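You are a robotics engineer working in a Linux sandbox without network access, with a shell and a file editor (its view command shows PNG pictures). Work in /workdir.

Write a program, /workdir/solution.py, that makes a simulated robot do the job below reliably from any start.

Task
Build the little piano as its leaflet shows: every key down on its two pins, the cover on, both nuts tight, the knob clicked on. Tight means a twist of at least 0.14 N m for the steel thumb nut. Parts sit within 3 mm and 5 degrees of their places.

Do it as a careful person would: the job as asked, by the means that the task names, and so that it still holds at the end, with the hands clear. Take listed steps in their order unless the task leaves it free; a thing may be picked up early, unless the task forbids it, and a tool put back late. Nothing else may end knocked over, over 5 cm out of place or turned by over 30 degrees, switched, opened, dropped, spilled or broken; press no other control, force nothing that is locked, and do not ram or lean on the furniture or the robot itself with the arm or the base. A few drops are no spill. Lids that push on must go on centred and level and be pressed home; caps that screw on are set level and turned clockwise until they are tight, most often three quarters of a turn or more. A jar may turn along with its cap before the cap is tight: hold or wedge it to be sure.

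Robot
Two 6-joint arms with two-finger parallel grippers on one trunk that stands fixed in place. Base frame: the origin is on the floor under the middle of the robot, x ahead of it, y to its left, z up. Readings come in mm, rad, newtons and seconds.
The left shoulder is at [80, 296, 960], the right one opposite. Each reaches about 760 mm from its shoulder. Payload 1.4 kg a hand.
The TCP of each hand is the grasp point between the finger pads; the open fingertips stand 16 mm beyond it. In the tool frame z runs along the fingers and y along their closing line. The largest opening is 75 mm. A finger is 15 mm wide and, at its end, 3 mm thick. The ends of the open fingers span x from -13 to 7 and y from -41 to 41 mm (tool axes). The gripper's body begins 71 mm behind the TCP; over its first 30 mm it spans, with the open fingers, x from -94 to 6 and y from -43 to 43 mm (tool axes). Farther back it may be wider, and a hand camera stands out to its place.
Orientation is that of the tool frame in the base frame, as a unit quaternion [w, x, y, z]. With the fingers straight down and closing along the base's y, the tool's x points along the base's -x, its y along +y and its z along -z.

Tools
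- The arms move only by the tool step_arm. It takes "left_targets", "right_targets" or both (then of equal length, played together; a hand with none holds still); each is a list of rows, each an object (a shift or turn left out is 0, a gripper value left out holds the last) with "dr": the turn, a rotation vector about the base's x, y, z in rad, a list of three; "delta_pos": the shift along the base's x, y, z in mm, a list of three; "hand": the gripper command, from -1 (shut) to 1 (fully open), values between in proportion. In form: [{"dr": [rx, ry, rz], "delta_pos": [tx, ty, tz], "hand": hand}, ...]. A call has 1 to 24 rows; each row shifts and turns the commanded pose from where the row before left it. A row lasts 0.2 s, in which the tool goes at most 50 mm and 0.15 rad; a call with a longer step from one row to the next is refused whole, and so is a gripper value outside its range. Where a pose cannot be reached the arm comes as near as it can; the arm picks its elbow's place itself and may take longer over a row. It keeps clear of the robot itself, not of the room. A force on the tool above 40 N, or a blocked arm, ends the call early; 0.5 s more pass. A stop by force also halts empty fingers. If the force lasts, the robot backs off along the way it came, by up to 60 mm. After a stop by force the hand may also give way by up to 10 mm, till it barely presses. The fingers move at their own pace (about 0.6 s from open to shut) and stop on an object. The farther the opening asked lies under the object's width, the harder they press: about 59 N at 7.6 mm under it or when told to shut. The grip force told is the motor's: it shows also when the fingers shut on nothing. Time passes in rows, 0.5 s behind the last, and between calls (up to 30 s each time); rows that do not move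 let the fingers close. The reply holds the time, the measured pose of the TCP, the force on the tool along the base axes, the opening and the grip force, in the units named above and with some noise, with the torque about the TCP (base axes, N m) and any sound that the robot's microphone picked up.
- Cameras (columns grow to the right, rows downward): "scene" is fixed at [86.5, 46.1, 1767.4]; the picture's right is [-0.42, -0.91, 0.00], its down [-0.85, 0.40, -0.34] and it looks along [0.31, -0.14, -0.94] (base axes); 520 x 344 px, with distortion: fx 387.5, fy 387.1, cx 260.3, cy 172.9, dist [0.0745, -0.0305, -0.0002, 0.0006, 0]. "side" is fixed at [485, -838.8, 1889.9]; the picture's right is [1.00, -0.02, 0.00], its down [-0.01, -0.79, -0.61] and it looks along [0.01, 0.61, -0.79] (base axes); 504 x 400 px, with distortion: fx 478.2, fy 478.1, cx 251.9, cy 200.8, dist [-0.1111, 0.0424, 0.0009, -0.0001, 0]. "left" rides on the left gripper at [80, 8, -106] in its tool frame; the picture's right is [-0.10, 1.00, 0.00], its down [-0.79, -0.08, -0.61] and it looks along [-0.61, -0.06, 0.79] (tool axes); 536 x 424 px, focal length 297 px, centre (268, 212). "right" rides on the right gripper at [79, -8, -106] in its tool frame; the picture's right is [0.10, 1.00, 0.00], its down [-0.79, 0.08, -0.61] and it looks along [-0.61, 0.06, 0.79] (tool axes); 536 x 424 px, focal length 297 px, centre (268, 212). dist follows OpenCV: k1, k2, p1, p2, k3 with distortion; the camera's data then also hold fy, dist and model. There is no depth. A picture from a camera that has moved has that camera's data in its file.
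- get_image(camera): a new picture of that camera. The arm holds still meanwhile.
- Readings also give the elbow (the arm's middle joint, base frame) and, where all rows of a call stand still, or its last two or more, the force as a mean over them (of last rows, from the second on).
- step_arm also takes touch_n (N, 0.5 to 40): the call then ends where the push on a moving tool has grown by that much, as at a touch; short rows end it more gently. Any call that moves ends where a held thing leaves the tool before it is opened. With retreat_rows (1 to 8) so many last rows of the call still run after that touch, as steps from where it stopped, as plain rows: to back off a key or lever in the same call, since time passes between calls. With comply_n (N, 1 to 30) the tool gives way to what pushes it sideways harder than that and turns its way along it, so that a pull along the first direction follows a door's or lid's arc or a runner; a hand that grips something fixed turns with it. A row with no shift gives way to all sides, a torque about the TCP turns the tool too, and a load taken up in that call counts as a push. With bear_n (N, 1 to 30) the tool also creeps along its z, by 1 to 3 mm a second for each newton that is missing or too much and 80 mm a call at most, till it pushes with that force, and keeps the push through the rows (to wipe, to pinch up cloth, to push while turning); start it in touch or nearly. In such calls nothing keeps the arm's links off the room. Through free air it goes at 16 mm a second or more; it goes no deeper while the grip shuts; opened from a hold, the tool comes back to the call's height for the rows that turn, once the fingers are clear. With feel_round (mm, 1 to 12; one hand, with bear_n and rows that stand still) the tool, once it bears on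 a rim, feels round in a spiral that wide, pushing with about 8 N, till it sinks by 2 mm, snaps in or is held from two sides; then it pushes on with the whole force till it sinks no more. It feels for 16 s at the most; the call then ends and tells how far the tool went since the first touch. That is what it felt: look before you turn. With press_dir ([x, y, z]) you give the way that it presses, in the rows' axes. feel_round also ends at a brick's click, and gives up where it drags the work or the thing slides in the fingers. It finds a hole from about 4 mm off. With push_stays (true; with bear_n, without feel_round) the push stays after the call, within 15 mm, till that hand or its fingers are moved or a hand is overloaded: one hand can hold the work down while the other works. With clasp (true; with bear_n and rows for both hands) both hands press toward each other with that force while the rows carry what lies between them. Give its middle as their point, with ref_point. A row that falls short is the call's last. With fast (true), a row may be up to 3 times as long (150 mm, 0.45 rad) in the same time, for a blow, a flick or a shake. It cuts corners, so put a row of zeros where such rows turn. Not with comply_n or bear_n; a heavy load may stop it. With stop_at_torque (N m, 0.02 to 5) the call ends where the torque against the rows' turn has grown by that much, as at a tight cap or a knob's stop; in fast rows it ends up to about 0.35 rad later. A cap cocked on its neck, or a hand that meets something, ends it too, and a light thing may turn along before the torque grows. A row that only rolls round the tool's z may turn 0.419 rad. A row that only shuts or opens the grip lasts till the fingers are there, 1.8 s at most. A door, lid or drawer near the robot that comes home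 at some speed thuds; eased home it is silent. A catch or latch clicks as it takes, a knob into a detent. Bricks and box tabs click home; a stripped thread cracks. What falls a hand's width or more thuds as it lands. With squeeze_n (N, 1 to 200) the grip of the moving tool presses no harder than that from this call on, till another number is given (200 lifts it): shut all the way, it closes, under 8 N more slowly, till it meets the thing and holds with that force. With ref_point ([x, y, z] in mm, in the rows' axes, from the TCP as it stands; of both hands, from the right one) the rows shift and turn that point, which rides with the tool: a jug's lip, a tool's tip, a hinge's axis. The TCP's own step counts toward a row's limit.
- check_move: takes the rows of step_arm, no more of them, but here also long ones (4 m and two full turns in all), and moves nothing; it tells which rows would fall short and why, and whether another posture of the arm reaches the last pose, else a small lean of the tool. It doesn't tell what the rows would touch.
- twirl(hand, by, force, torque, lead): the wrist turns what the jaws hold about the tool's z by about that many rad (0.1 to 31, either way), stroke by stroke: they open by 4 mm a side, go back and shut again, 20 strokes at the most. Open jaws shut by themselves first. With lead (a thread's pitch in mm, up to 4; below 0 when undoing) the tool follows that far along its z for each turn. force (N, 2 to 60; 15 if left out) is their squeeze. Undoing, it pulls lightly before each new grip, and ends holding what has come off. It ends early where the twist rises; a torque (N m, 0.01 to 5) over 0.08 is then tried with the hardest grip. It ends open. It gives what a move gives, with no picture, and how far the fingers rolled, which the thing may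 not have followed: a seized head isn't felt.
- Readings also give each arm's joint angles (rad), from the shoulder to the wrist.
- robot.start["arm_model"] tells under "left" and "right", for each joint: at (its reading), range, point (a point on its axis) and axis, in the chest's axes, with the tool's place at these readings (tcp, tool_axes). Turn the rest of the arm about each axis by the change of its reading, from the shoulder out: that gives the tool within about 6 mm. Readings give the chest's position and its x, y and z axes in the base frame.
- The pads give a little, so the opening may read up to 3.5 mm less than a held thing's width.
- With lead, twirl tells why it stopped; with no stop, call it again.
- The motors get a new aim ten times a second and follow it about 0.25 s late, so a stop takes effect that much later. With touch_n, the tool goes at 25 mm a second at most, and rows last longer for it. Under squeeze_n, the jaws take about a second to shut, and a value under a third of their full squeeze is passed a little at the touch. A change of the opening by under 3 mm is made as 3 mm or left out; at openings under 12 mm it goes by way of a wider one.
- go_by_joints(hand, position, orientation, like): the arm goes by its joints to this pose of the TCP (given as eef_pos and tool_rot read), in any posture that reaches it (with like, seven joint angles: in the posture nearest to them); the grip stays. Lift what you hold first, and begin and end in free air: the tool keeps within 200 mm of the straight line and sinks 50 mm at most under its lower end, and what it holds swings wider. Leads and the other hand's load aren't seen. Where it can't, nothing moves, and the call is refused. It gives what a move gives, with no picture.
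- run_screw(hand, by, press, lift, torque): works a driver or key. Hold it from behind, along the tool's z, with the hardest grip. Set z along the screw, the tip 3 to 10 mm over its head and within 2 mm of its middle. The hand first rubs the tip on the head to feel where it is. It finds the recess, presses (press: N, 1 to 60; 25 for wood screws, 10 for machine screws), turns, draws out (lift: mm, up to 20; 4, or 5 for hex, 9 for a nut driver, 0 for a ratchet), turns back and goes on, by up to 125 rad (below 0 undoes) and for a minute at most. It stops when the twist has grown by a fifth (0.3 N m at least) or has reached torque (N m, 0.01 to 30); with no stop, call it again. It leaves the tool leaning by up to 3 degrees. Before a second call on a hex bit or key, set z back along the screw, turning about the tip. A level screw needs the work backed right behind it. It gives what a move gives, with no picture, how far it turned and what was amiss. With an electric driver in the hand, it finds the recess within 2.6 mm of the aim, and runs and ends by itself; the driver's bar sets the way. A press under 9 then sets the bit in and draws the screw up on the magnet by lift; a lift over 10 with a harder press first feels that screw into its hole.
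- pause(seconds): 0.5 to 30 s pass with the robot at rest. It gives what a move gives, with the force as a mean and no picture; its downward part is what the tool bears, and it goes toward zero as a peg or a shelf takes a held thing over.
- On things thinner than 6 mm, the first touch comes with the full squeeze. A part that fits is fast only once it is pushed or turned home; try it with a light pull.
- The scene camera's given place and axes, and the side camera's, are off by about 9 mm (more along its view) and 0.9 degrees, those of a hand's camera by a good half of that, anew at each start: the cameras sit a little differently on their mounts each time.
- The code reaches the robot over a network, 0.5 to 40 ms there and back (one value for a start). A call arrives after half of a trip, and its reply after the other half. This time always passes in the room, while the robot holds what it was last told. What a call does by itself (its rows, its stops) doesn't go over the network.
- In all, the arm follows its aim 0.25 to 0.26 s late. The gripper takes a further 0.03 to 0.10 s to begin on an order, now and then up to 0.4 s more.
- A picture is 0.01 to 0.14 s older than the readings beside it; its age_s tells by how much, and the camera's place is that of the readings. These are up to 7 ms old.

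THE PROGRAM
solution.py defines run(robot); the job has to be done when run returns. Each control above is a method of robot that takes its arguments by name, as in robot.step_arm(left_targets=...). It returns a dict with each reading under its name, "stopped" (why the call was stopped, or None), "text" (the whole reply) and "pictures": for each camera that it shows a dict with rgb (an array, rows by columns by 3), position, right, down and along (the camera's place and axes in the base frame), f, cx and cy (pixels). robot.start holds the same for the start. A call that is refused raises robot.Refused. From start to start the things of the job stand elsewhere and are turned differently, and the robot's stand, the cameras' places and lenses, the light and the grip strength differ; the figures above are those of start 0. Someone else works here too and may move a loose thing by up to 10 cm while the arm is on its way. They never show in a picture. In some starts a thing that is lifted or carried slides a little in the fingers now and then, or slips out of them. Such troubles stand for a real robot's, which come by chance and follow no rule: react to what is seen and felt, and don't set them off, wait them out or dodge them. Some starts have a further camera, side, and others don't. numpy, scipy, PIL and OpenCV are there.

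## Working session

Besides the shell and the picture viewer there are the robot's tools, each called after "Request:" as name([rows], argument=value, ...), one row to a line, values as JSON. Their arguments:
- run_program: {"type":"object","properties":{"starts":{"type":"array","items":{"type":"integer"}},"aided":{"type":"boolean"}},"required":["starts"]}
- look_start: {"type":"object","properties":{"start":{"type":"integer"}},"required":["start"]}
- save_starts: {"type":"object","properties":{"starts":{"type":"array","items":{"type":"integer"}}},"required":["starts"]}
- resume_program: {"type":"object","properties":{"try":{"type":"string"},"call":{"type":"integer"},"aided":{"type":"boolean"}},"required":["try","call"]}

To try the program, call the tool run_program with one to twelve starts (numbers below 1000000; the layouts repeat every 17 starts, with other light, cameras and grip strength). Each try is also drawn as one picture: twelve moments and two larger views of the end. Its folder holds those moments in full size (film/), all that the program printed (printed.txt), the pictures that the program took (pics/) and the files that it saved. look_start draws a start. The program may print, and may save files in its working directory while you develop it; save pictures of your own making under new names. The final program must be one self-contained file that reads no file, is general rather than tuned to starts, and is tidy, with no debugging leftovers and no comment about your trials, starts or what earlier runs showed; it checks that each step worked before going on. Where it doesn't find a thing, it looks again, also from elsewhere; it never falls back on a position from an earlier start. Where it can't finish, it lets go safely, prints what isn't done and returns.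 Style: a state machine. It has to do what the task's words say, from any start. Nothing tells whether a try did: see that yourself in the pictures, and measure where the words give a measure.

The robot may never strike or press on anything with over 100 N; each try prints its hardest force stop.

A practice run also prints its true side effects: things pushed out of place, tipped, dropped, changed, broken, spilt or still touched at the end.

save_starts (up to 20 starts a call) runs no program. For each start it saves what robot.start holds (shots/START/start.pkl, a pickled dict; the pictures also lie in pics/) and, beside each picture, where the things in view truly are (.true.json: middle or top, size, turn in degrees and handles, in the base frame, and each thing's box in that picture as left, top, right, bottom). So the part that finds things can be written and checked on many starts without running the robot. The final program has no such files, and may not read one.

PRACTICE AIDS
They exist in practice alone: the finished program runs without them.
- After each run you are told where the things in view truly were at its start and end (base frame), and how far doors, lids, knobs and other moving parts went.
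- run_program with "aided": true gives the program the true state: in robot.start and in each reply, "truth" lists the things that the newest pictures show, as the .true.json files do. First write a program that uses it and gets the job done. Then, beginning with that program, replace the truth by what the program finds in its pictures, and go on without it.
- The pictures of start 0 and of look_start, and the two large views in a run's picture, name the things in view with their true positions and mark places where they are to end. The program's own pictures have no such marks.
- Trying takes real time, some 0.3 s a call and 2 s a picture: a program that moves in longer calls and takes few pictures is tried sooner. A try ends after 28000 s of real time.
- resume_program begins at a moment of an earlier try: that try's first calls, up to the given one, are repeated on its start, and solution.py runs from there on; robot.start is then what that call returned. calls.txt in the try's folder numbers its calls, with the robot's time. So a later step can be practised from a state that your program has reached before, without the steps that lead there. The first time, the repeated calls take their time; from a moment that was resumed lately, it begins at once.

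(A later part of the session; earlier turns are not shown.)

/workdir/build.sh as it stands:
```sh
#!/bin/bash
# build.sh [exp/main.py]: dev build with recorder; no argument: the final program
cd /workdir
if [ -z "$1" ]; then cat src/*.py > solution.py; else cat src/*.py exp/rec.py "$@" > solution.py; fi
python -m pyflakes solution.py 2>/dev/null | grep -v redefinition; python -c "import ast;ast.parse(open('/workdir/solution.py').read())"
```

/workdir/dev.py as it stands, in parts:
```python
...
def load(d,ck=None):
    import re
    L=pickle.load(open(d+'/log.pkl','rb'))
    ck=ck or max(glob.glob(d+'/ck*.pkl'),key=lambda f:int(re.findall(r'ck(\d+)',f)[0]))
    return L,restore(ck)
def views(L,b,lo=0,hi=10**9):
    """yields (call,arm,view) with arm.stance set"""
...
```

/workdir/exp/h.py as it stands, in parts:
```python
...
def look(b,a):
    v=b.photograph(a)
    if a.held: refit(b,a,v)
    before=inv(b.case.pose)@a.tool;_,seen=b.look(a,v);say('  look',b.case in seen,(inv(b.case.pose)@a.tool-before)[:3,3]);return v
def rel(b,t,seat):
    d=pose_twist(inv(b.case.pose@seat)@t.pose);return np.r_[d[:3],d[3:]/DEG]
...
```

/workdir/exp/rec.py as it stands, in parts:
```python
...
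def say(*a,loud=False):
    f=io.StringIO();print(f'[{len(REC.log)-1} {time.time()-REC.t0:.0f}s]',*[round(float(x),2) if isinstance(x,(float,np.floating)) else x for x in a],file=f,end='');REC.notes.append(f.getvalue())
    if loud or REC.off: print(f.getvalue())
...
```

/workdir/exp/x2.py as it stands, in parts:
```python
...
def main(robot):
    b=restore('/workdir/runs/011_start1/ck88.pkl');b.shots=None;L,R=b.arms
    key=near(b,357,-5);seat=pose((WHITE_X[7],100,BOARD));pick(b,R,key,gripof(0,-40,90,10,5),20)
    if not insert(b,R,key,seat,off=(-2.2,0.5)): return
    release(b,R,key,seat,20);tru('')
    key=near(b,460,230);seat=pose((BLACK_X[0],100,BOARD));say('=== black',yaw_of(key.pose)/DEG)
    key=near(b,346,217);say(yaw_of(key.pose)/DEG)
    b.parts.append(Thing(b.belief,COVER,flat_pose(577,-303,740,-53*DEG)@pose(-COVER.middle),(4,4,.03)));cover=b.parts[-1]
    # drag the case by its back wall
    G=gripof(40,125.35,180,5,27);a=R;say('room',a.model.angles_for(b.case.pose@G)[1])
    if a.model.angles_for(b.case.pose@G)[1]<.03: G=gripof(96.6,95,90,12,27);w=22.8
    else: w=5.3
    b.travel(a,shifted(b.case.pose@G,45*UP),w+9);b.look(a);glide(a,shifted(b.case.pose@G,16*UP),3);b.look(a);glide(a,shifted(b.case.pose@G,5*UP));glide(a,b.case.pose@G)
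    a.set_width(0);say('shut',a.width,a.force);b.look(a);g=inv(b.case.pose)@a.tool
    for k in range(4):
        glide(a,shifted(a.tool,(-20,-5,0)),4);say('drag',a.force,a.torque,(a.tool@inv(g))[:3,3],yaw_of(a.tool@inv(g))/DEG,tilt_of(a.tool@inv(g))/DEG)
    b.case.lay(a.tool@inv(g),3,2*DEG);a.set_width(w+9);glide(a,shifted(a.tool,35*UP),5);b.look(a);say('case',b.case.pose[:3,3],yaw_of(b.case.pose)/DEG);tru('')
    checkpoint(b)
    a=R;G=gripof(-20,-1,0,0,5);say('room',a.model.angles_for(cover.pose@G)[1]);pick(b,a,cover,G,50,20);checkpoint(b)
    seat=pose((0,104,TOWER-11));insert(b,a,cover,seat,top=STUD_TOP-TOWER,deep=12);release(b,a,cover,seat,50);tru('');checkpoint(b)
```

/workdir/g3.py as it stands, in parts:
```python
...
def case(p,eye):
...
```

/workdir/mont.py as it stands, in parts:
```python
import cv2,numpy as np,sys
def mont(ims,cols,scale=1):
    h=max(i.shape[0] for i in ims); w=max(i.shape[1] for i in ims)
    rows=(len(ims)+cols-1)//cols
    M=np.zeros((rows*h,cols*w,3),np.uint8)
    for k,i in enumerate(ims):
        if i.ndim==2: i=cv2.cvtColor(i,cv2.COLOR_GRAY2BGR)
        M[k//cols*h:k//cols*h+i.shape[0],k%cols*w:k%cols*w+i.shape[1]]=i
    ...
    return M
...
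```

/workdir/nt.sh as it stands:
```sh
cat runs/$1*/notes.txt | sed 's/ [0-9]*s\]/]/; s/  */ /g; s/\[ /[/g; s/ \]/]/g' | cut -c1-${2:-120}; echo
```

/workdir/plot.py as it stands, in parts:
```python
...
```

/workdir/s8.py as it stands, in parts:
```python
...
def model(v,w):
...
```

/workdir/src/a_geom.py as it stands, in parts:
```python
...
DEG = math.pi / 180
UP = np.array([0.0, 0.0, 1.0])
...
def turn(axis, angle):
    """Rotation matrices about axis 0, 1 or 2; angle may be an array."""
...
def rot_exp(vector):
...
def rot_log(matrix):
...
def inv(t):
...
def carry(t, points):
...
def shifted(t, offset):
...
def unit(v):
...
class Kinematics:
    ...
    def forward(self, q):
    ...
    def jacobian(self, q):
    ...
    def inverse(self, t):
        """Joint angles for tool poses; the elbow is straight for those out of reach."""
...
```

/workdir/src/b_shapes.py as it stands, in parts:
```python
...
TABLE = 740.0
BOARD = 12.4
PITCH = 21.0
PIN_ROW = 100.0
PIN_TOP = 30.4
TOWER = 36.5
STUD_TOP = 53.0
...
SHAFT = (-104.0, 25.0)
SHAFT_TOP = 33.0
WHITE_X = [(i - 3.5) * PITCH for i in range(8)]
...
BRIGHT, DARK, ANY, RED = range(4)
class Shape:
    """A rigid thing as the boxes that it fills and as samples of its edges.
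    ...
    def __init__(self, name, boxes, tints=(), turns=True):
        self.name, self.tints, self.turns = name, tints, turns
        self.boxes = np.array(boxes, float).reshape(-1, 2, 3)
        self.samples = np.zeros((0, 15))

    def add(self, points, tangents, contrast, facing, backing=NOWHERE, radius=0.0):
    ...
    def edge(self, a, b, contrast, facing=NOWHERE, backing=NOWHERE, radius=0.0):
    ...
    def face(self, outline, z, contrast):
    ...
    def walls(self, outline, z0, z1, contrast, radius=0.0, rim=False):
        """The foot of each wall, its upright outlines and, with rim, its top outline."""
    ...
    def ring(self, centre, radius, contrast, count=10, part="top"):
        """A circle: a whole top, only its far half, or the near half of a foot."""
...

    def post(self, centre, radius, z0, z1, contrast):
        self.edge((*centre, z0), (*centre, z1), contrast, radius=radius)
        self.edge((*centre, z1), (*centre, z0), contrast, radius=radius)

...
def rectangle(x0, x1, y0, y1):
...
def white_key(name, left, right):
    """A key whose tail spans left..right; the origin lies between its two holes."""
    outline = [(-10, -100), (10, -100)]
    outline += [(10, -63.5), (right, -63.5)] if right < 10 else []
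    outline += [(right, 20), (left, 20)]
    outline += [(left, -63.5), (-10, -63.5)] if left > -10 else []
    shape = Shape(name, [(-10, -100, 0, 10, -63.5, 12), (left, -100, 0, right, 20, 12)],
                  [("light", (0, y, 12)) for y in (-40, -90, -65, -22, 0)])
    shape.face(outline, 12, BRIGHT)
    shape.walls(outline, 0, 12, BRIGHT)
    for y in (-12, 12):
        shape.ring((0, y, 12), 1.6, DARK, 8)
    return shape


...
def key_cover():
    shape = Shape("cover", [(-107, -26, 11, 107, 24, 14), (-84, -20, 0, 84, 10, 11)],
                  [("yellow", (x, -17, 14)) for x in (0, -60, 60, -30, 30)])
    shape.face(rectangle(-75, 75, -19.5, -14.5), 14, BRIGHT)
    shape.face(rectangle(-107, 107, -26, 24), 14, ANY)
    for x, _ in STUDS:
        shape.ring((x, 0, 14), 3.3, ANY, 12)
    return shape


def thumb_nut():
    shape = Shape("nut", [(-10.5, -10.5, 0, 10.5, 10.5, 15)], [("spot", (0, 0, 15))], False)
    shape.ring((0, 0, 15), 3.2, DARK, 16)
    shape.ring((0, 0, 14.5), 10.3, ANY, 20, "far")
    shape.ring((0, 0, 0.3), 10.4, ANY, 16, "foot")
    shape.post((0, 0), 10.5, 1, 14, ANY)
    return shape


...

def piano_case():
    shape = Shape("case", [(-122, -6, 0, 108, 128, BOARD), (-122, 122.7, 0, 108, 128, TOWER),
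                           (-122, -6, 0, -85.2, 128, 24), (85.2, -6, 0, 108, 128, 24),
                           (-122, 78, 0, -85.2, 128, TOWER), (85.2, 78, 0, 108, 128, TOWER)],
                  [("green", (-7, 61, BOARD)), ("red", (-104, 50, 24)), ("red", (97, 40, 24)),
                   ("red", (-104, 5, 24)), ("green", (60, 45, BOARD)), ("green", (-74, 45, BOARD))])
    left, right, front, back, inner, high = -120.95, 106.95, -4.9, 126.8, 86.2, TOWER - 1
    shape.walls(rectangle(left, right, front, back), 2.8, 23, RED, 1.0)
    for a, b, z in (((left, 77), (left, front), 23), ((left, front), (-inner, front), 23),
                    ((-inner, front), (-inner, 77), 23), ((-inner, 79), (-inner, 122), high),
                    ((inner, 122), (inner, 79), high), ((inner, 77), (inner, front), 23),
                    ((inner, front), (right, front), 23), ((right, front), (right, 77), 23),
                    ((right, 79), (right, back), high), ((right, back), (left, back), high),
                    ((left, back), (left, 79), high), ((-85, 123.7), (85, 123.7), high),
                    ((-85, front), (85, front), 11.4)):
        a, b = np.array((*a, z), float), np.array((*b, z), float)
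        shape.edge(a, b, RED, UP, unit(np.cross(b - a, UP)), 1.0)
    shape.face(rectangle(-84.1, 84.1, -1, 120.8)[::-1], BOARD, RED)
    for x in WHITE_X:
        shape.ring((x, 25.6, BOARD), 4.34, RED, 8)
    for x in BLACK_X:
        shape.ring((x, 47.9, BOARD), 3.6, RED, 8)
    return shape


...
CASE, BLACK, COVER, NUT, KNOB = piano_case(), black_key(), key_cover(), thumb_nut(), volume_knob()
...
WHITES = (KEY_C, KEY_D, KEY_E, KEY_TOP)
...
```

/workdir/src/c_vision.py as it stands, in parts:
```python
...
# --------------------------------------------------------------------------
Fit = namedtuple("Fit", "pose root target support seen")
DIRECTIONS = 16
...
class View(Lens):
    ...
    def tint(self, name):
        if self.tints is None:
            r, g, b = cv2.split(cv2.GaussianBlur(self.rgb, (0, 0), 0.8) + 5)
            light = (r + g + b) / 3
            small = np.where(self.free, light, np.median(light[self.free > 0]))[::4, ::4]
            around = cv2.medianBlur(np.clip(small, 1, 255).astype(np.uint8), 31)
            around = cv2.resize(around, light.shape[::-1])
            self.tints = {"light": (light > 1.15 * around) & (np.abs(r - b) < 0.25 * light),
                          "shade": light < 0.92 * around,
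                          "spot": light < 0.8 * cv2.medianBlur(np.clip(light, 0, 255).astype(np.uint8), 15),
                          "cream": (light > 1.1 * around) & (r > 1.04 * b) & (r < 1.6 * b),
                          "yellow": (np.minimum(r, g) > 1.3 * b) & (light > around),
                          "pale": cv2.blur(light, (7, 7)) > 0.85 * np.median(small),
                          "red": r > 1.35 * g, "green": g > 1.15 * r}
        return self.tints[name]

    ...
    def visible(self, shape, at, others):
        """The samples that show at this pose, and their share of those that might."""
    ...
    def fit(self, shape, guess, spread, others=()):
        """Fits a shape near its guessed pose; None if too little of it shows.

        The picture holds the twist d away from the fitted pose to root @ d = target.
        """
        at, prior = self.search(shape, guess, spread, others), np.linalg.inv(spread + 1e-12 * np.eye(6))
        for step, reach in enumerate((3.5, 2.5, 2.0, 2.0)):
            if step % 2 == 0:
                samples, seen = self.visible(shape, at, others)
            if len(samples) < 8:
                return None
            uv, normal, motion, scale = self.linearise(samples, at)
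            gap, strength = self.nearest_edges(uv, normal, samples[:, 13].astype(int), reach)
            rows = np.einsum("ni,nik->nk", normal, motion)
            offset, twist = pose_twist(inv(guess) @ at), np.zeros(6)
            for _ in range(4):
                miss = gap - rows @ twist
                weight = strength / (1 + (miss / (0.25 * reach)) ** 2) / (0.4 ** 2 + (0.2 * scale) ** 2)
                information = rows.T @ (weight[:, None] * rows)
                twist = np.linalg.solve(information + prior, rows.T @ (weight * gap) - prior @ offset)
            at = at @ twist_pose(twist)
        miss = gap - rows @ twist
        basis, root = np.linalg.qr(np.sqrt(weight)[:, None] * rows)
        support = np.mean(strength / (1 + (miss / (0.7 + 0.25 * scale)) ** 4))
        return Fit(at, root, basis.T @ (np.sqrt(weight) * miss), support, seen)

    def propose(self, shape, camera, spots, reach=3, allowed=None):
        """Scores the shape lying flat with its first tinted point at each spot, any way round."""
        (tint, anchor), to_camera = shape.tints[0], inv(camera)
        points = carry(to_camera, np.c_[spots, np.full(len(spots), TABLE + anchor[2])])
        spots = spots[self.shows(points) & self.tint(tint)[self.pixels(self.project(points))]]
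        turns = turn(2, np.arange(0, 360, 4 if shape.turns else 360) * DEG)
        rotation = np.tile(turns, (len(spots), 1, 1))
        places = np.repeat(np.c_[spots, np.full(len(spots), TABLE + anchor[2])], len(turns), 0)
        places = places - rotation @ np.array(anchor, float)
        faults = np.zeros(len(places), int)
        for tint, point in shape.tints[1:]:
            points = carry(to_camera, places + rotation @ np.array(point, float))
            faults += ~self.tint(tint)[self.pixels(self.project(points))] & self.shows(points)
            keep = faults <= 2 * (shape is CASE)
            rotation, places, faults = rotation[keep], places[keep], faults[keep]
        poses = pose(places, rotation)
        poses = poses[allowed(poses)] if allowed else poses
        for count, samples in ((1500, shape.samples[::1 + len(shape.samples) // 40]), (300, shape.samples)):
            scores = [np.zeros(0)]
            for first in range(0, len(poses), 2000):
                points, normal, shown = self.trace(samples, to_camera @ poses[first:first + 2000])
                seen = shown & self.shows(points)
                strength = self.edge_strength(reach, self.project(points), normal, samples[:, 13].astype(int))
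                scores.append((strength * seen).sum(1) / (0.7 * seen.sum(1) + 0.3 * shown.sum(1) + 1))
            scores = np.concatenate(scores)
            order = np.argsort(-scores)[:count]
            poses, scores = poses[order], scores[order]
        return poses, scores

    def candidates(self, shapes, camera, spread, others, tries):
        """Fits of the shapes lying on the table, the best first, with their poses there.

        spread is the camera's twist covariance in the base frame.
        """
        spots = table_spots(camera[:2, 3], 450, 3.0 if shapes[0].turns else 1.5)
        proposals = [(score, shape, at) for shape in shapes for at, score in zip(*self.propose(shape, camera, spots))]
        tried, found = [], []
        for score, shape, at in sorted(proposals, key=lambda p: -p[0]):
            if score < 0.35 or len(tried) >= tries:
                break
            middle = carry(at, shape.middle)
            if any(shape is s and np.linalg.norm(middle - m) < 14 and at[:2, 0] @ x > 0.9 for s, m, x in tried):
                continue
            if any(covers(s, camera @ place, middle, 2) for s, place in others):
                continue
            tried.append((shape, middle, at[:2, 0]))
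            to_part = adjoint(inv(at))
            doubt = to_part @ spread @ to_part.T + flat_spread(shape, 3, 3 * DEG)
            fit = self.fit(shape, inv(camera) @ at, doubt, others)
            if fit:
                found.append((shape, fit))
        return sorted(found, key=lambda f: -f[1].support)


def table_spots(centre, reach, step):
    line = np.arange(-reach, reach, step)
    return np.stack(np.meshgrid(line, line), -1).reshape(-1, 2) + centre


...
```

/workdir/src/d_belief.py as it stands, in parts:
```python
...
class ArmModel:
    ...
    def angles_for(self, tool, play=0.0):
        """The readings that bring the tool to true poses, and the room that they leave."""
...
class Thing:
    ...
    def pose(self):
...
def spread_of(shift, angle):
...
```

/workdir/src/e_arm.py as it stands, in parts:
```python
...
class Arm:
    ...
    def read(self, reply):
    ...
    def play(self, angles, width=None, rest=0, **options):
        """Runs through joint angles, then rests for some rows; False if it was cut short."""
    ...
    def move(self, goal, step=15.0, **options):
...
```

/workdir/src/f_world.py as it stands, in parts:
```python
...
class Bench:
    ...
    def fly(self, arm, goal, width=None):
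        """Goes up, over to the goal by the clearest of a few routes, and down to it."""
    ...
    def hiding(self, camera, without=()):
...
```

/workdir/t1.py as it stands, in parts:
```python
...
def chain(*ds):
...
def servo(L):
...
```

View /workdir/v/a.png

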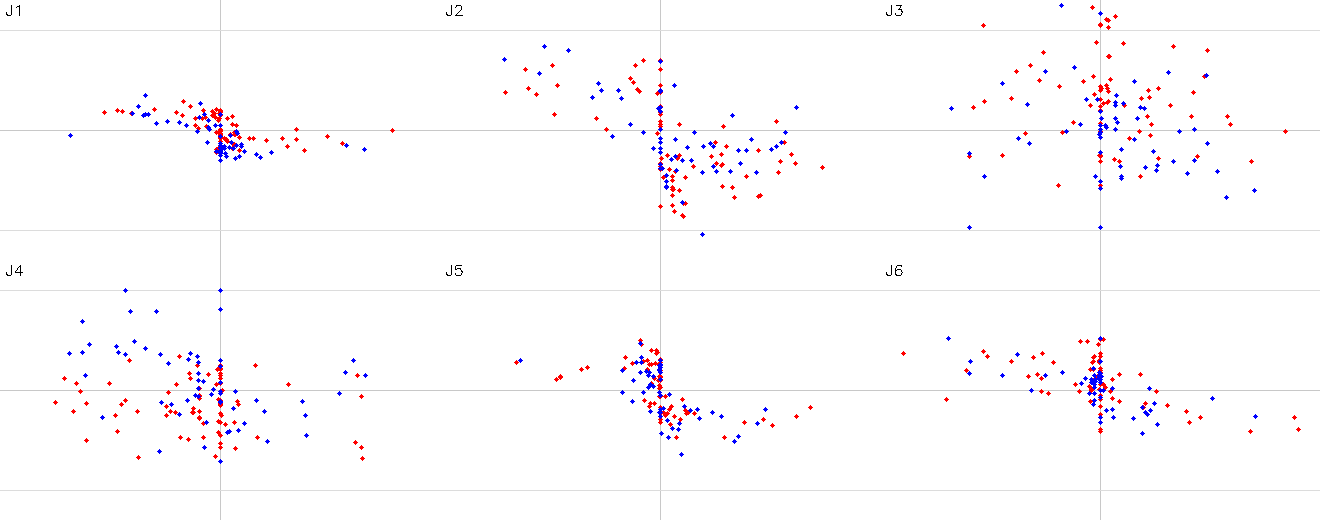

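```bash
cd /workdir; cat > t2.py <<'E'
from t1 import *
L=chain('008_start1','011_start1','012_start1')[:214+20];st=L[0][2];K=Kinematics(st['arm_model']['left'],st['chest position'])
S=servo(L);E=np.array([s[4] for s in S if np.abs(s[2][-1]-s[2][-2]).max()<1e-6]);print(np.corrcoef(E.T),E.std(0))
def cart(q,e): 
    d=K.jacobian(q*DEG)@(e*DEG);R=turn(2,-q[0]*DEG);return np.r_[R@d[:3],R@d[3:]/DEG]
for s in S:
    if 126+12<=s[1]<126+30 or 126+46<s[1]<126+58 or s[1]>126+73 and s[1]<126+84 or s[1]>214+12: print(s[1],len(s[2])-1,'cmd',cart(s[2][-1],s[2][-1]-s[2][0])[[0,1,2,4]].round(1),'err',cart(s[2][-1],s[4])[[0,1,2,4]].round(1),'dq',(s[2][-1]-s[2][0])[:4],'moved',(s[2][-1]-s[2][0]+s[4]-s[3])[:4],'e',s[4][:4])
E
python t2.py | sed 's/  */ /g; s/\[ /[/g; s/ \]/]/g'
```

```text
[[1. 0.14 -0.03 -0.12 -0.68 -0.2]
 [0.14 1. -0.6 0.27 -0.28 -0.06]
 [-0.03 -0.6 1. -0.8 0.2 0.14]
 [-0.12 0.27 -0.8 1. -0.12 0.06]
 [-0.68 -0.28 0.2 -0.12 1. 0.02]
 [-0.2 -0.06 0.14 0.06 0.02 1.]] [0.15 0.41 0.46 0.34 0.26 0.22]
173 7 cmd [-0.9 -1.9 -14.9 0.3] err [0.6 1.3 3.9 -0.4] dq [-0.19 1.21 1.14 -2.02] moved [-0.14 1.31 0.6 -1.62] e [0.19 -0.57 0.25 -0.11]
175 4 cmd [-1.2 -0.8 -4.3 0.2] err [-0.1 1.6 1.8 -0.2] dq [-0.04 0.17 0.65 -0.67] moved [-0.02 0.33 0.8 -0.78] e [0.21 -0.41 0.39 -0.21]
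176 2 cmd [0.8 -0.5 -0.4 -0.2] err [-0.1 1.1 2.2 -0.3] dq [-0.02 0.04 0.07 -0.31] moved [-0.13 -0.02 0.12 -0.33] e [0.1 -0.48 0.44 -0.23]
177 3 cmd [0. 1.1 -2.3 0.] err [-0.2 0.2 3. -0.3] dq [0.16 0.22 0.12 -0.32] moved [0.04 0.09 0.18 -0.27] e [-0.03 -0.61 0.51 -0.18]
178 3 cmd [0.1 1.2 -2.8 0.] err [0.2 0.3 3.4 -0.5] dq [0.16 0.3 0.1 -0.38] moved [0.15 0.16 0.33 -0.69] e [-0.04 -0.74 0.73 -0.5]
179 3 cmd [-0.5 1.4 -2.3 0.2] err [0.4 0.2 2. -0.4] dq [0.18 0.3 -0.07 -0.01] moved [0.18 0.56 -0.27 0.06] e [-0.05 -0.48 0.53 -0.43]
180 2 cmd [0.1 0. -1.5 -0.] err [0.6 0.1 2.5 -0.4] dq [0. 0.14 0.09 -0.24] moved [-0.01 0.16 -0.06 -0.1] e [-0.05 -0.46 0.38 -0.29]
181 2 cmd [0.1 0. -1.5 -0.] err [0.6 0.3 4. -0.4] dq [0. 0.14 0.09 -0.24] moved [0.02 0.01 -0. -0.01] e [-0.04 -0.59 0.29 -0.07]
182 2 cmd [0.1 0. -1.5 -0.] err [0.4 0.2 3.3 -0.4] dq [0. 0.15 0.09 -0.23] moved [-0.01 0.16 0.21 -0.38] e [-0.04 -0.58 0.41 -0.21]
183 2 cmd [0.1 0. -1.5 -0.] err [0.6 0.2 4. -0.4] dq [0. 0.15 0.09 -0.23] moved [0. 0.12 -0.05 -0.08] e [-0.04 -0.6 0.28 -0.06]
200 7 cmd [0. 1.9 -15.5 0.1] err [-0.6 -1.5 2.3 -0.4] dq [0.22 1.26 1.22 -2.42] moved [0.06 1.23 1.52 -2.7] e [-0.2 -0.68 0.84 -0.42]
202 3 cmd [0.1 1.3 -2.2 0.1] err [-1. -1.3 2.6 -0.3] dq [0.15 0.28 -0.04 -0.19] moved [0.17 0.21 0.01 -0.1] e [-0.18 -0.74 0.88 -0.33]
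203 3 cmd [0.5 -0.4 -2.7 -0.1] err [-1.4 -1.1 2.5 -0.3] dq [-0.03 0.26 0.18 -0.5] moved [-0.05 0.14 0.43 -0.65] e [-0.2 -0.86 1.13 -0.48]
204 3 cmd [0.5 -0.6 -1.9 0.] err [-1.8 -1. 2.1 -0.2] dq [-0.03 0.28 -0.09 -0.19] moved [-0.03 0.27 0. -0.19] e [-0.2 -0.87 1.22 -0.48]
205 2 cmd [0.5 -0.5 -1.6 -0.1] err [-2.4 -1.3 2. -0.1] dq [-0.04 0.17 0.08 -0.33] moved [-0.06 0.23 -0.04 -0.08] e [-0.23 -0.81 1.11 -0.23]
206 3 cmd [0.6 -0.3 -1.8 -0.2] err [-2.5 -0.5 -0.7 0.2] dq [-0.04 0.1 0.28 -0.58] moved [0.17 0.52 0.03 -0.57] e [-0.02 -0.39 0.86 -0.22]
207 2 cmd [0.1 0. -1.5 -0.] err [-2.5 -0.4 0.7 0.2] dq [0. 0.14 0.1 -0.24] moved [0.01 0.03 -0.03 0.] e [-0.02 -0.5 0.73 0.01]
208 2 cmd [0.1 0. -1.5 -0.] err [-2.8 -0.6 0.5 0.1] dq [0. 0.14 0.09 -0.23] moved [-0.04 -0.01 0.45 -0.52] e [-0.06 -0.65 1.09 -0.28]
209 2 cmd [0.1 0. -1.5 -0.] err [-2.8 -1.1 1.7 0.1] dq [0. 0.14 0.09 -0.23] moved [-0.06 0.04 0.02 -0.04] e [-0.12 -0.76 1.02 -0.09]
139 7 cmd [0.4 -1.3 -14.8 -0.3] err [-0.6 0.6 0.1 -0.] dq [-0.23 0.37 2.66 -3.36] moved [-0.06 -0.07 3.88 -4.32] e [0.27 -0.3 0.55 -0.28]
141 3 cmd [0.2 -1. -0. 0.6] err [0.1 0.3 1.4 -0.2] dq [-0.18 1.14 -2.17 1.64] moved [-0.29 1.03 -2.26 1.66] e [0.15 -0.41 0.46 -0.26]
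142 4 cmd [-0.6 0.7 -4. 0.2] err [0.8 -0.4 3.9 -0.5] dq [0.19 0.25 0.42 -0.51] moved [0.02 -0.05 0.44 -0.49] e [-0.01 -0.72 0.49 -0.24]
143 4 cmd [-0.8 0.8 -4.6 0.3] err [0.6 -0. 1.8 -0.1] dq [0.19 0.42 0.24 -0.38] moved [0.17 1.12 -0.62 0.16] e [-0.03 -0.02 -0.37 0.3]
144 3 cmd [0.3 1.4 0.5 -0.4] err [0.1 -0.4 -1.9 -0.1] dq [0.24 -0.63 1.1 -0.9] moved [0.13 -0.68 2.04 -1.82] e [-0.15 -0.07 0.57 -0.62]
145 3 cmd [0.5 0.6 1.8 0.] err [-0.4 -1.1 -1.7 -0.] dq [0.15 0.17 -0.76 0.63] moved [0.11 0.15 -0.75 0.73] e [-0.18 -0.1 0.58 -0.51]
146 2 cmd [0.2 0.4 -1.4 -0.] err [0.6 -1.1 0.9 -0.3] dq [0.04 0.18 -0.03 -0.15] moved [0.04 0. -0.3 0.04] e [-0.19 -0.27 0.31 -0.32]
147 2 cmd [-0.4 -0.1 -1.4 -0.] err [0.4 -1.2 1.1 -0.2] dq [-0.01 -0.08 0.47 -0.39] moved [-0.03 0. 0.28 -0.18] e [-0.21 -0.19 0.12 -0.11]
148 2 cmd [0.1 0.2 -1.4 -0.] err [0.3 -1.1 2.3 -0.2] dq [0.02 0.13 0.07 -0.19] moved [0.03 0.02 -0.01 -0.] e [-0.2 -0.3 0.04 0.08]
149 2 cmd [-0.2 0.6 -1.4 -0.] err [0.1 -1.4 2.1 -0.2] dq [0.06 0.02 0.27 -0.29] moved [0.03 -0.07 0.5 -0.43] e [-0.23 -0.39 0.27 -0.06]
150 2 cmd [-0. 0. -1.4 -0.] err [-0.1 -1.3 2.4 -0.2] dq [0. 0.07 0.19 -0.25] moved [0.01 -0. 0.26 -0.26] e [-0.22 -0.46 0.34 -0.06]
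151 2 cmd [-0. 0. -1.4 0.] err [-0.1 -1.6 3.3 -0.2] dq [0. 0.07 0.18 -0.25] moved [-0.03 0.02 0.08 -0.1] e [-0.26 -0.51 0.24 0.09]
152 2 cmd [-0. 0. -1.4 -0.] err [0.4 -1.4 4.3 -0.3] dq [0. 0.07 0.18 -0.25] moved [0.04 0.02 0.05 -0.17] e [-0.21 -0.56 0.11 0.17]
153 2 cmd [-0. 0. -1.4 -0.] err [0.2 -1.2 3.8 -0.2] dq [0. 0.07 0.17 -0.25] moved [-0. 0.18 0.07 -0.14] e [-0.22 -0.46 0.01 0.27]
154 2 cmd [-0. 0. -1.4 0.] err [0.3 -1.1 3.6 -0.3] dq [0. 0.08 0.17 -0.25] moved [0.03 -0.04 0.43 -0.5] e [-0.18 -0.57 0.27 0.02]
227 18 cmd [51.7 -195.7 26.3 -0.5] err [1.1 -0.4 3.9 -0.4] dq [-22.81 13.42 -31.48 17.09] moved [-22.63 12.17 -31.48 17.05] e [0.06 -0.42 -0.13 0.15]
229 7 cmd [-0.3 -1.6 -16.7 0.2] err [0.6 -0.2 2.9 -0.1] dq [-0.23 1.4 1.23 -2.38] moved [-0.16 1.62 1.05 -2.15] e [0.13 -0.2 -0.31 0.38]
231 2 cmd [0.3 0. -1. -0.3] err [-0.4 -0.7 -0.8 0.] dq [-0.05 -0.18 0.58 -0.65] moved [-0.13 -0. 1.1 -1.18] e [0.05 -0.02 0.21 -0.14]
232 3 cmd [1.1 0.8 1.2 -0.2] err [-1.2 -1.1 -1.6 0.1] dq [0.12 0.01 -0.3 0.11] moved [0.02 -0.1 0.12 -0.16] e [-0.05 -0.13 0.62 -0.41]
233 2 cmd [0.8 0.6 -1.2 -0.] err [0.5 -1.3 2.2 -0.2] dq [0.13 0.26 -0.23 -0.07] moved [0.05 0.08 -0.8 0.35] e [-0.12 -0.31 0.06 0.]
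```

```bash
cd /workdir; cat >> exp/h.py <<'E'
def lagof(a): return (a.kinematics.forward(a.aim)-a.kinematics.forward(a.stance.q))[:3,3]
def sink(a,goal,dz,gain=.5):
    t=a.tool;aim=a.kinematics.forward(a.aim)
    aim=pose(aim[:3,3]+gain*(goal-t)[:3,3]*(1,1,0)-dz*UP,rot_exp(.4*gain*rot_log(goal[:3,:3]@t[:3,:3].T))@aim[:3,:3])
    return a.play([a.kinematics.inverse(aim)],rest=1)
def descend(a,goal,verbose=None,press=6,steer_to=-99):
    for k in range(40):
        h=(a.tool-goal)[2,3];err=np.linalg.norm((a.tool-goal)[:2,3])
        if h<.7: return True
        if lagof(a)[2]<-press: return False
        dz=min(4,max(1.3,(h-steer_to if steer_to>0 else h)/4))
        if 0<h-steer_to<4 and err>.6 and k<25: dz=.4
        sink(a,goal,dz,.5 if h>steer_to-.5 else 0)
        if verbose: verbose()
def insert(b,a,key,seat,top=PIN_TOP-BOARD,offs=((0,0),(0,0),(.8,0),(-.8,0)),deep=8):
    goal=lambda h,o=(0,0): b.case.pose@shifted(seat,(*o,h))@inv(key.grip)
    room=a.model.angles_for(goal(top+20))[1];say('room',room)
    if room<0: return
    b.fly(a,goal(top+30));look(b,a)
    for o in offs:
        a.move(goal(top+14,o),5,rest=2);look(b,a);tr=[]
        ok=descend(a,goal(top-deep,o),lambda: tr.append(rel(b,key,seat)[:3].round(1)),7,deep)
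        say('try',o,ok,' '.join(f'{x},{y},{z}' for x,y,z in tr),a.force)
        if ok: look(b,a);say('end',rel(b,key,seat));return True
        a.move(goal(top+22,o),5)
E
sed -i 's/,off=(-2.2,0.5))/,offs=((-2,0),(0,-2),(-1.5,0),(0,-1.5),(-1,0),(0,0)))/' exp/x2.py; ./build.sh exp/h.py exp/x2.py
```

```text
(no output)
```

Request:
resume_program(try="011_start1", call=214, aided=true)

```text
start 1: the program ran to its end; ended at 706 s after 97 calls; force stops 0; side effects: none; picture: runs/013_start1/film.png
truly, at the start (base frame, mm): red piano case middle [508.0, -53.0, 766.0], turned -89.0 degrees; white piano key middle [400.0, -234.0, 746.0], turned 98.0 degrees; white piano key middle [362.0, 50.0, 746.0], turned -91.0 degrees; white piano key middle [331.0, -349.0, 746.0], turned -136.0 degrees; white piano key middle [350.0, 142.0, 746.0], turned -93.0 degrees; white piano key middle [361.0, -101.0, 746.0], turned -89.0 degrees; white piano key middle [278.0, -218.0, 746.0], turned -165.0 degrees; white piano key middle [362.0, 100.0, 746.0], turned -88.0 degrees; white piano key middle [358.0, -9.0, 746.0], turned -82.0 degrees; black piano key middle [552.0, 212.0, 750.0], turned -170.0 degrees; black piano key middle [618.0, 152.0, 750.0], turned 175.0 degrees; black piano key middle [464.0, 224.0, 750.0], turned 12.0 degrees; black piano key middle [496.0, 313.0, 750.0], turned 93.0 degrees; black piano key middle [350.0, 213.0, 750.0], turned -25.0 degrees; grey key cover middle [575.0, -310.0, 747.0], turned -54.0 degrees; steel thumb nut middle [273.0, 79.0, 747.0], turned -95.0 degrees
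truly, at the end (base frame, mm): red piano case middle [464.0, -71.0, 766.0], turned -93.0 degrees; white piano key middle [400.0, -234.0, 746.0], turned 98.0 degrees; white piano key middle [466.0, -24.0, 760.0], turned -94.0 degrees; white piano key middle [331.0, -349.0, 746.0], turned -136.0 degrees; white piano key middle [467.0, -4.0, 760.0], turned -94.0 degrees; white piano key middle [461.0, -108.0, 760.0], turned -94.0 degrees; white piano key middle [278.0, -218.0, 746.0], turned -165.0 degrees; white piano key middle [362.0, 100.0, 746.0], turned -88.0 degrees; white piano key middle [458.0, -150.0, 760.0], turned -93.0 degrees; black piano key middle [552.0, 212.0, 750.0], turned -170.0 degrees; black piano key middle [618.0, 152.0, 750.0], turned 175.0 degrees; black piano key middle [464.0, 224.0, 750.0], turned 12.0 degrees; black piano key middle [496.0, 313.0, 750.0], turned 93.0 degrees; black piano key middle [350.0, 213.0, 750.0], turned -25.0 degrees; grey key cover middle [590.0, -295.0, 747.0], turned -50.0 degrees; steel thumb nut middle [273.0, 79.0, 747.0], turned -95.0 degrees
```

```bash
cd /workdir; ./nt.sh 013 330 | grep -v -e "T black" -e "look True"
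```

```text
[9] off [0.3 -0.45 -1.19] 3.77
[10] shut 19.3 [0.28 -0.56 -1.5]
[12] refit 0.96 0.81 [-0. 0.02 -0.6] [-0.05 0.16 0.15]
[12] room 0.51
[14] refit 0.92 0.81 [0.03 -0.25 0.01] [-0.32 -0.01 0.01]
[16] refit 0.94 0.81 [-0.03 0.22 -0.08] [0.25 0.02 0.03]
[37] try (-2, 0) True -1.4,1.2,29.6 -1.1,0.4,27.3 -1.2,0.8,25.6 -1.1,0.7,23.6 -0.8,0.2,21.6 -0.8,0.1,21.6 -0.7,-1.1,19.4 -1.0,-1.0,19.7 -0.9,-0.9,19.3 -1.1,-0.8,19.2 -1.1,-0.8,19.2 -1.2,-0.5,19.0 -1.1,-0.4,18.5 -1.1,-0.4,18.5 -1.3,-0.0,17.2 -1.3,0.0,14.3 -1.3,0.0,14.2 -1.3,0.1,13.8 -1.3,0.2,13.7 -1.4,0.3,12.5 -1.0,-0.2,9.3 [0.4 
[38] refit 0.96 0.81 [-0.09 -0.2 0.31] [-0.11 -0.03 0.09]
[38] end [-0.48 0.02 9.83 0.04 -0.31 -0.12]
[42] seated 0.93 1.0 [-0.26 -0.42 0.18] [-0.31 0.02 -0.89]
[42] T red piano case [508.0, -53.0, 766.0] -89.0 [230.0, 134.0, 53.0]
[42] T white piano key [506.0, -7.0, 760.0] -89.0 [20.0, 120.0, 12.0]
[42] T white piano key [505.0, 14.0, 760.0] -89.0 [20.0, 120.0, 12.0]
[42] T white piano key [508.0, -90.0, 760.0] -90.0 [20.0, 120.0, 12.0]
[42] T white piano key [509.0, -132.0, 760.0] -90.0 [20.0, 120.0, 12.0]
[42] T grey key cover [575.0, -310.0, 747.0] -54.0 [214.0, 50.0, 14.0]
[42] T steel thumb nut [273.0, 79.0, 747.0] -95.0 [21.0, 21.0, 15.0]
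[42] === black 12.57
[42] -24.01
[42] room -0.26
[49] shut 22.7 [3. 1.44 1.14]
[51] drag [4.1 1.7 0.4] [-0.26 0.13 -0.07] [445.46 -56. 735.71] -88.59 3.03
[52] drag [6. 2.7 -0.1] [-0.21 0.11 -0.3] [435.75 -58.4 733.66] -90.03 4.41
[53] drag [4.5 1.3 0.2] [-0.21 -0.08 -0.42] [419.73 -64.27 732.43] -90.44 5.09
[54] drag [5.3 1.1 0.4] [-0.01 -0.11 -0.27] [400.76 -70.41 732.09] -90.84 5.21
[57] case [401.6 -70.81 740.] -91.78
[57] T red piano case [464.0, -71.0, 766.0] -93.0 [230.0, 134.0, 53.0]
[57] T white piano key [466.0, -25.0, 760.0] -94.0 [20.0, 120.0, 12.0]
[57] T white piano key [467.0, -4.0, 760.0] -93.0 [20.0, 120.0, 12.0]
[57] T white piano key [461.0, -108.0, 760.0] -94.0 [20.0, 120.0, 12.0]
[57] T white piano key [459.0, -150.0, 760.0] -93.0 [20.0, 120.0, 12.0]
[57] T grey key cover [575.0, -310.0, 747.0] -54.0 [214.0, 50.0, 14.0]
[57] T steel thumb nut [273.0, 79.0, 747.0] -95.0 [21.0, 21.0, 15.0]
[57] checkpoint
[57] room -0.26
[63] off [-4.65 -5.36 6.81] 11.99
[64] shut 0.0 [-4.09 -3.94 7.18]
[66] refit 0.05 0.36 [0.01 1.29 0.06] [-0.1 0.06 -0.14]
[66] look False [0. 0. 0.]
[66] checkpoint
[66] room 0.05
[68] refit 0.32 0.37 [0.24 -2.51 -0.23] [0.03 0.28 0.05]
[70] refit 0.16 0.37 [-0.07 0.44 -0.32] [-0.06 -0.17 -0.82]
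[92] try (0, 0) True -1.2,2.5,30.1 0.6,-0.9,23.7 0.3,-0.3,23.5 -0.7,0.4,21.6 -0.5,0.1,21.0 -0.8,0.5,20.1 -0.8,0.5,20.1 -0.5,0.4,19.6 0.4,-0.6,17.1 0.9,-1.3,16.1 0.4,-1.1,16.1 0.3,-0.8,15.3 0.2,-0.7,13.5 0.2,-0.5,13.1 0.0,0.0,12.2 -0.0,0.1,11.7 -0.1,0.2,11.2 -0.3,1.0,10.3 -0.2,0.8,9.0 -0.2,0.7,8.3 -0.3,0.6,6.8 -0.0,0.4,5.0 [-0.5 
[93] refit 0.39 0.39 [-0.23 -2.39 -1.57] [-0.41 -0.54 -0.1]
[93] end [-0.1 -1.88 3.62 0.11 -0.55 -0.03]
[97] seated 0.43 0.82 [0.62 0.37 -2.82] [2.96 -0.12 -0.05]
[97] T red piano case [464.0, -71.0, 766.0] -93.0 [230.0, 134.0, 53.0]
[97] T white piano key [466.0, -24.0, 760.0] -94.0 [20.0, 120.0, 12.0]
[97] T white piano key [467.0, -4.0, 760.0] -94.0 [20.0, 120.0, 12.0]
[97] T white piano key [461.0, -108.0, 760.0] -94.0 [20.0, 120.0, 12.0]
[97] T white piano key [458.0, -150.0, 760.0] -93.0 [20.0, 120.0, 12.0]
[97] T grey key cover [590.0, -295.0, 747.0] -50.0 [214.0, 50.0, 14.0]
[97] T steel thumb nut [273.0, 79.0, 747.0] -95.0 [21.0, 21.0, 15.0]
[97] checkpoint
```

```bash
cd /workdir
cat > t2.py <<'E'
from dev import *
L,b=load('runs/008_start1');out=[]
for i,a,v in views(L,b):
    C=a.camera;f=v.fit(CASE,inv(C)@b.case.pose,spread_of(2,.01),b.hiding(C,[b.case]))
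    if not f or f.seen<.5 or f.support<.6: continue
    for t in b.parts:
        g=f.pose@inv(b.case.pose)@t.pose
        if t.shape not in WHITES or v.visible(t.shape,g,())[1]<.8: continue
        h=v.fit(t.shape,g,spread_of((2,2,3),(.003,.003,.02)))
        if h.support>.7: out.append((i,np.linalg.norm(g[:3,3]),carry(inv(f.pose)@h.pose,(0,-40,0))[2]))
print(np.array(out).T,np.median(np.array(out)[:,2]))
E
python t2.py
```

```text
[[  8.     8.     8.    11.    11.    11.    13.    13.    16.    16.    16.    20.    20.    20.    20.    24.    24.    24.    31.    34.    34.    36.    38.    42.    45.    45.    45.    49.
   56.    56.    56.    56.    59.    59.    59.    59.  ]
 [303.05 301.38 307.35 353.21 241.32 276.35 267.12 240.83 249.64 247.92 256.98 296.64 311.9  297.84 284.31 315.03 313.14 321.43 279.66 240.53 258.3  357.12 305.14 245.79 353.   334.31 311.52 245.81
  215.97 230.29 251.11 279.35 294.01 279.93 269.76 267.81]
 [ -0.6   -0.39  -0.09  -0.97  -1.18  -1.21  -1.29  -1.02   2.57  -1.    -0.05  -1.91  -1.65  -1.46  -1.64  -0.28  -1.27  -1.1   -1.21  -0.34  -1.13  -0.72  -1.06  -1.37  -0.35  -1.19  -0.67  -0.94
   -0.56  -1.56  -1.63  -1.51  -1.55  -1.21  -0.81  -1.11]] -1.1060505634965851
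```

```bash
cd /workdir; python - <<'E'
p='src/b_shapes.py';s=open(p).read()
s=s.replace("BOARD = 12.4\n","BOARD = 13.8\nCHEEK = 25.4\n").replace("PIN_TOP = 30.4","PIN_TOP = 31.8").replace("TOWER = 36.5","TOWER = 37.9").replace("SHAFT_TOP = 33.0","SHAFT_TOP = 34.5")
a=s.index("def piano_case():");b=s.index("    shape.face(rectangle(-84.1")
s=s[:a]+'''def piano_case():
    shape = Shape("case", [(-122, -6, 0, 108, 128, BOARD), (-122, 122.7, 0, 108, 128, TOWER),
                           (-122, -6, 0, -85.2, 128, CHEEK), (85.2, -6, 0, 108, 128, CHEEK),
                           (-122, 78, 0, -85.2, 128, TOWER), (85.2, 78, 0, 108, 128, TOWER)],
                  [("red", (-104, 50, CHEEK)), ("green", (-7, 61, BOARD)), ("red", (97, 40, CHEEK)),
                   ("red", (-104, 5, CHEEK)), ("red", (97, 5, CHEEK)), ("red", (0, 125, TOWER))])
    left, right, front, back, inner, low, high = -120.95, 106.95, -4.9, 126.8, 86.2, CHEEK - 1, TOWER - 1
    shape.walls(rectangle(left, right, front, back), 4.2, low, RED, 1.0)
    for a, b, z in (((left, 77), (left, front), low), ((left, front), (-inner, front), low),
                    ((-inner, front), (-inner, 77), low), ((-inner, 79), (-inner, 122), high),
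                    ((inner, 122), (inner, 79), high), ((inner, 77), (inner, front), low),
                    ((inner, front), (right, front), low), ((right, front), (right, 77), low),
                    ((right, 79), (right, back), high), ((right, back), (left, back), high),
                    ((left, back), (left, 79), high), ((-85, 123.7), (85, 123.7), high),
                    ((-85, front), (85, front), BOARD - 1)):
        a, b = np.array((*a, z), float), np.array((*b, z), float)
        shape.edge(a, b, RED, UP, unit(np.cross(b - a, UP)), 1.0)
'''+s[b:]
s=s.replace('''[("spot", (0, 0, 15))], False)''','''
                  [("spot", (0, 0, 15))] + [("steel", (x, y, 15)) for x, y in rectangle(-5, 5, -5, 5)], False)''').replace("10.5, 15)], \n","10.5, 15)],\n")
open(p,'w').write(s)

p='src/c_vision.py';s=open(p).read()
s=s.replace('Fit = namedtuple("Fit", "pose root target support seen")','Fit = namedtuple("Fit", "pose root target support holes seen")')
s=s.replace("""        support = np.mean(strength / (1 + (miss / (0.7 + 0.25 * scale)) ** 4))
        return Fit(at, root, basis.T @ (np.sqrt(weight) * miss), support, seen)""","""        support = strength / (1 + (miss / (0.7 + 0.25 * scale)) ** 4)
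        holes = support[np.isin(samples[:, 14], shape.holes)]
        return Fit(at, root, basis.T @ (np.sqrt(weight) * miss), support.mean(),
                   holes.mean() if len(holes) > 4 else 0.5, seen)""")
s=s.replace("""                          "cream":""","""                          "steel": light > 0.62 * around, "wood": r > 1.22 * b,
                          "cream":""")
s=s.replace("return sorted(found, key=lambda f: -f[1].support)","return sorted(found, key=lambda f: -merit(f[1]))")
s=s.replace("def table_spots(","""def merit(fit):
    return fit.support + 0.15 * fit.holes + 0.1 * fit.seen


def table_spots(""")
s=s.replace("keep = faults <= 2 * (shape is CASE)","keep = faults <= 2 * (shape is CASE)")
open(p,'w').write(s)
p='src/b_shapes.py';s=open(p).read()
s=s.replace("        self.samples = np.zeros((0, 15))\n","        self.samples, self.holes = np.zeros((0, 15)), []\n")
s=s.replace("    def post(self,","""    def hole(self, centre, radius, count=8, contrast=DARK):
        self.ring(centre, radius, contrast, count)
        self.holes.append(self.samples[-1, 14])

    def post(self,""")
s=s.replace("shape.ring((0, y, 12), 1.6, DARK, 8)","shape.hole((0, y, 12), 1.6)").replace("shape.ring((x, 0, 14), 3.3, ANY, 12)","shape.hole((x, 0, 14), 3.3, 12)").replace("shape.ring((0, 0, 15), 3.2, DARK, 16)","shape.hole((0, 0, 15), 3.2, 16)")
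open(p,'w').write(s)
E
python t4.py | awk '{print $1,$2,$3,$4,$5,$(NF-3),$(NF-2),$NF}' | tr '\n' '|'
```

```text
0 scene [507. 45.] (array([683., -38, 0.62, 2.1|0 side [500. 73.] (array([683., -38, 0.66, 2.2|1 scene [448. -54.] (array([681., -90, 0.75, 2.1|1 side [444. -74.] (array([672., -90, 0.65, 1.9|2 scene [ 415. -197.] -81, 0.75, 2.3|2 side [ 405. -183.] -81, 0.63, 2.0|3 scene [541. 48.] (array([692., -49, 0.76, 2.6|3 side [524. 62.] (array([671., -47, 0.65, 2.2|4 scene [472. 27.] (array([710., -41, 0.79, 2.0|4 side [483. 34.] (array([721., -41, 0.62, 2.3|5 scene [488. 88.] None [488. 88.] 2.3|5 side [479. 108.] (array([517., -46, 0.66, 2.7|6 scene [515. -57.] (array([609., -50, 0.64, 2.4|6 side [507. -57.] (array([602., -50, 0.69, 2.1|7 scene [494. 107.] (array([618., -43, 0.7, 2.0|7 side [493. 117.] (array([620., -42, 0.7, 3.8|8 scene [575. 39.] (array([686., -45, 0.73, 1.7|8 side [562. 38.] (array([672., -44, 0.64, 2.3|9 scene [547. 153.] (array([662., -44, 0.61, 2.3|9 side [561. 161.] (array([677., -45, 0.66, 2.1|10 scene [ 563. -114.] -42, 0.66, 2.4|10 side [ 564. -116.] -42, 0.64, 2.2|11 scene [436. 56.] (array([666., -48, 0.77, 2.2|11 side [444. 52.] (array([676., -48, 0.65, 2.5|12 scene [573. 86.] (array([665., -44, 0.71, 2.1|12 side [568. 76.] (array([659., -44, 0.69, 1.8|13 scene [477. 180.] (array([598., -45, 0.71, 2.1|13 side [478. 174.] (array([602., -47, 0.68, 2.0|14 scene [502. 2.] (array([689., -44, 0.65, 2.2|14 side [492. 16.] (array([680., -45, 0.6, 2.6|15 scene [464. 46.] (array([595., -42, 0.71, 2.1|15 side [469. 70.] (array([602., -42, 0.65, 2.0|16 scene [ 431. -375.] -85, 0.82, 2.0|16 side [ 420. -385.] -83, 0.69, 1.7|
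```

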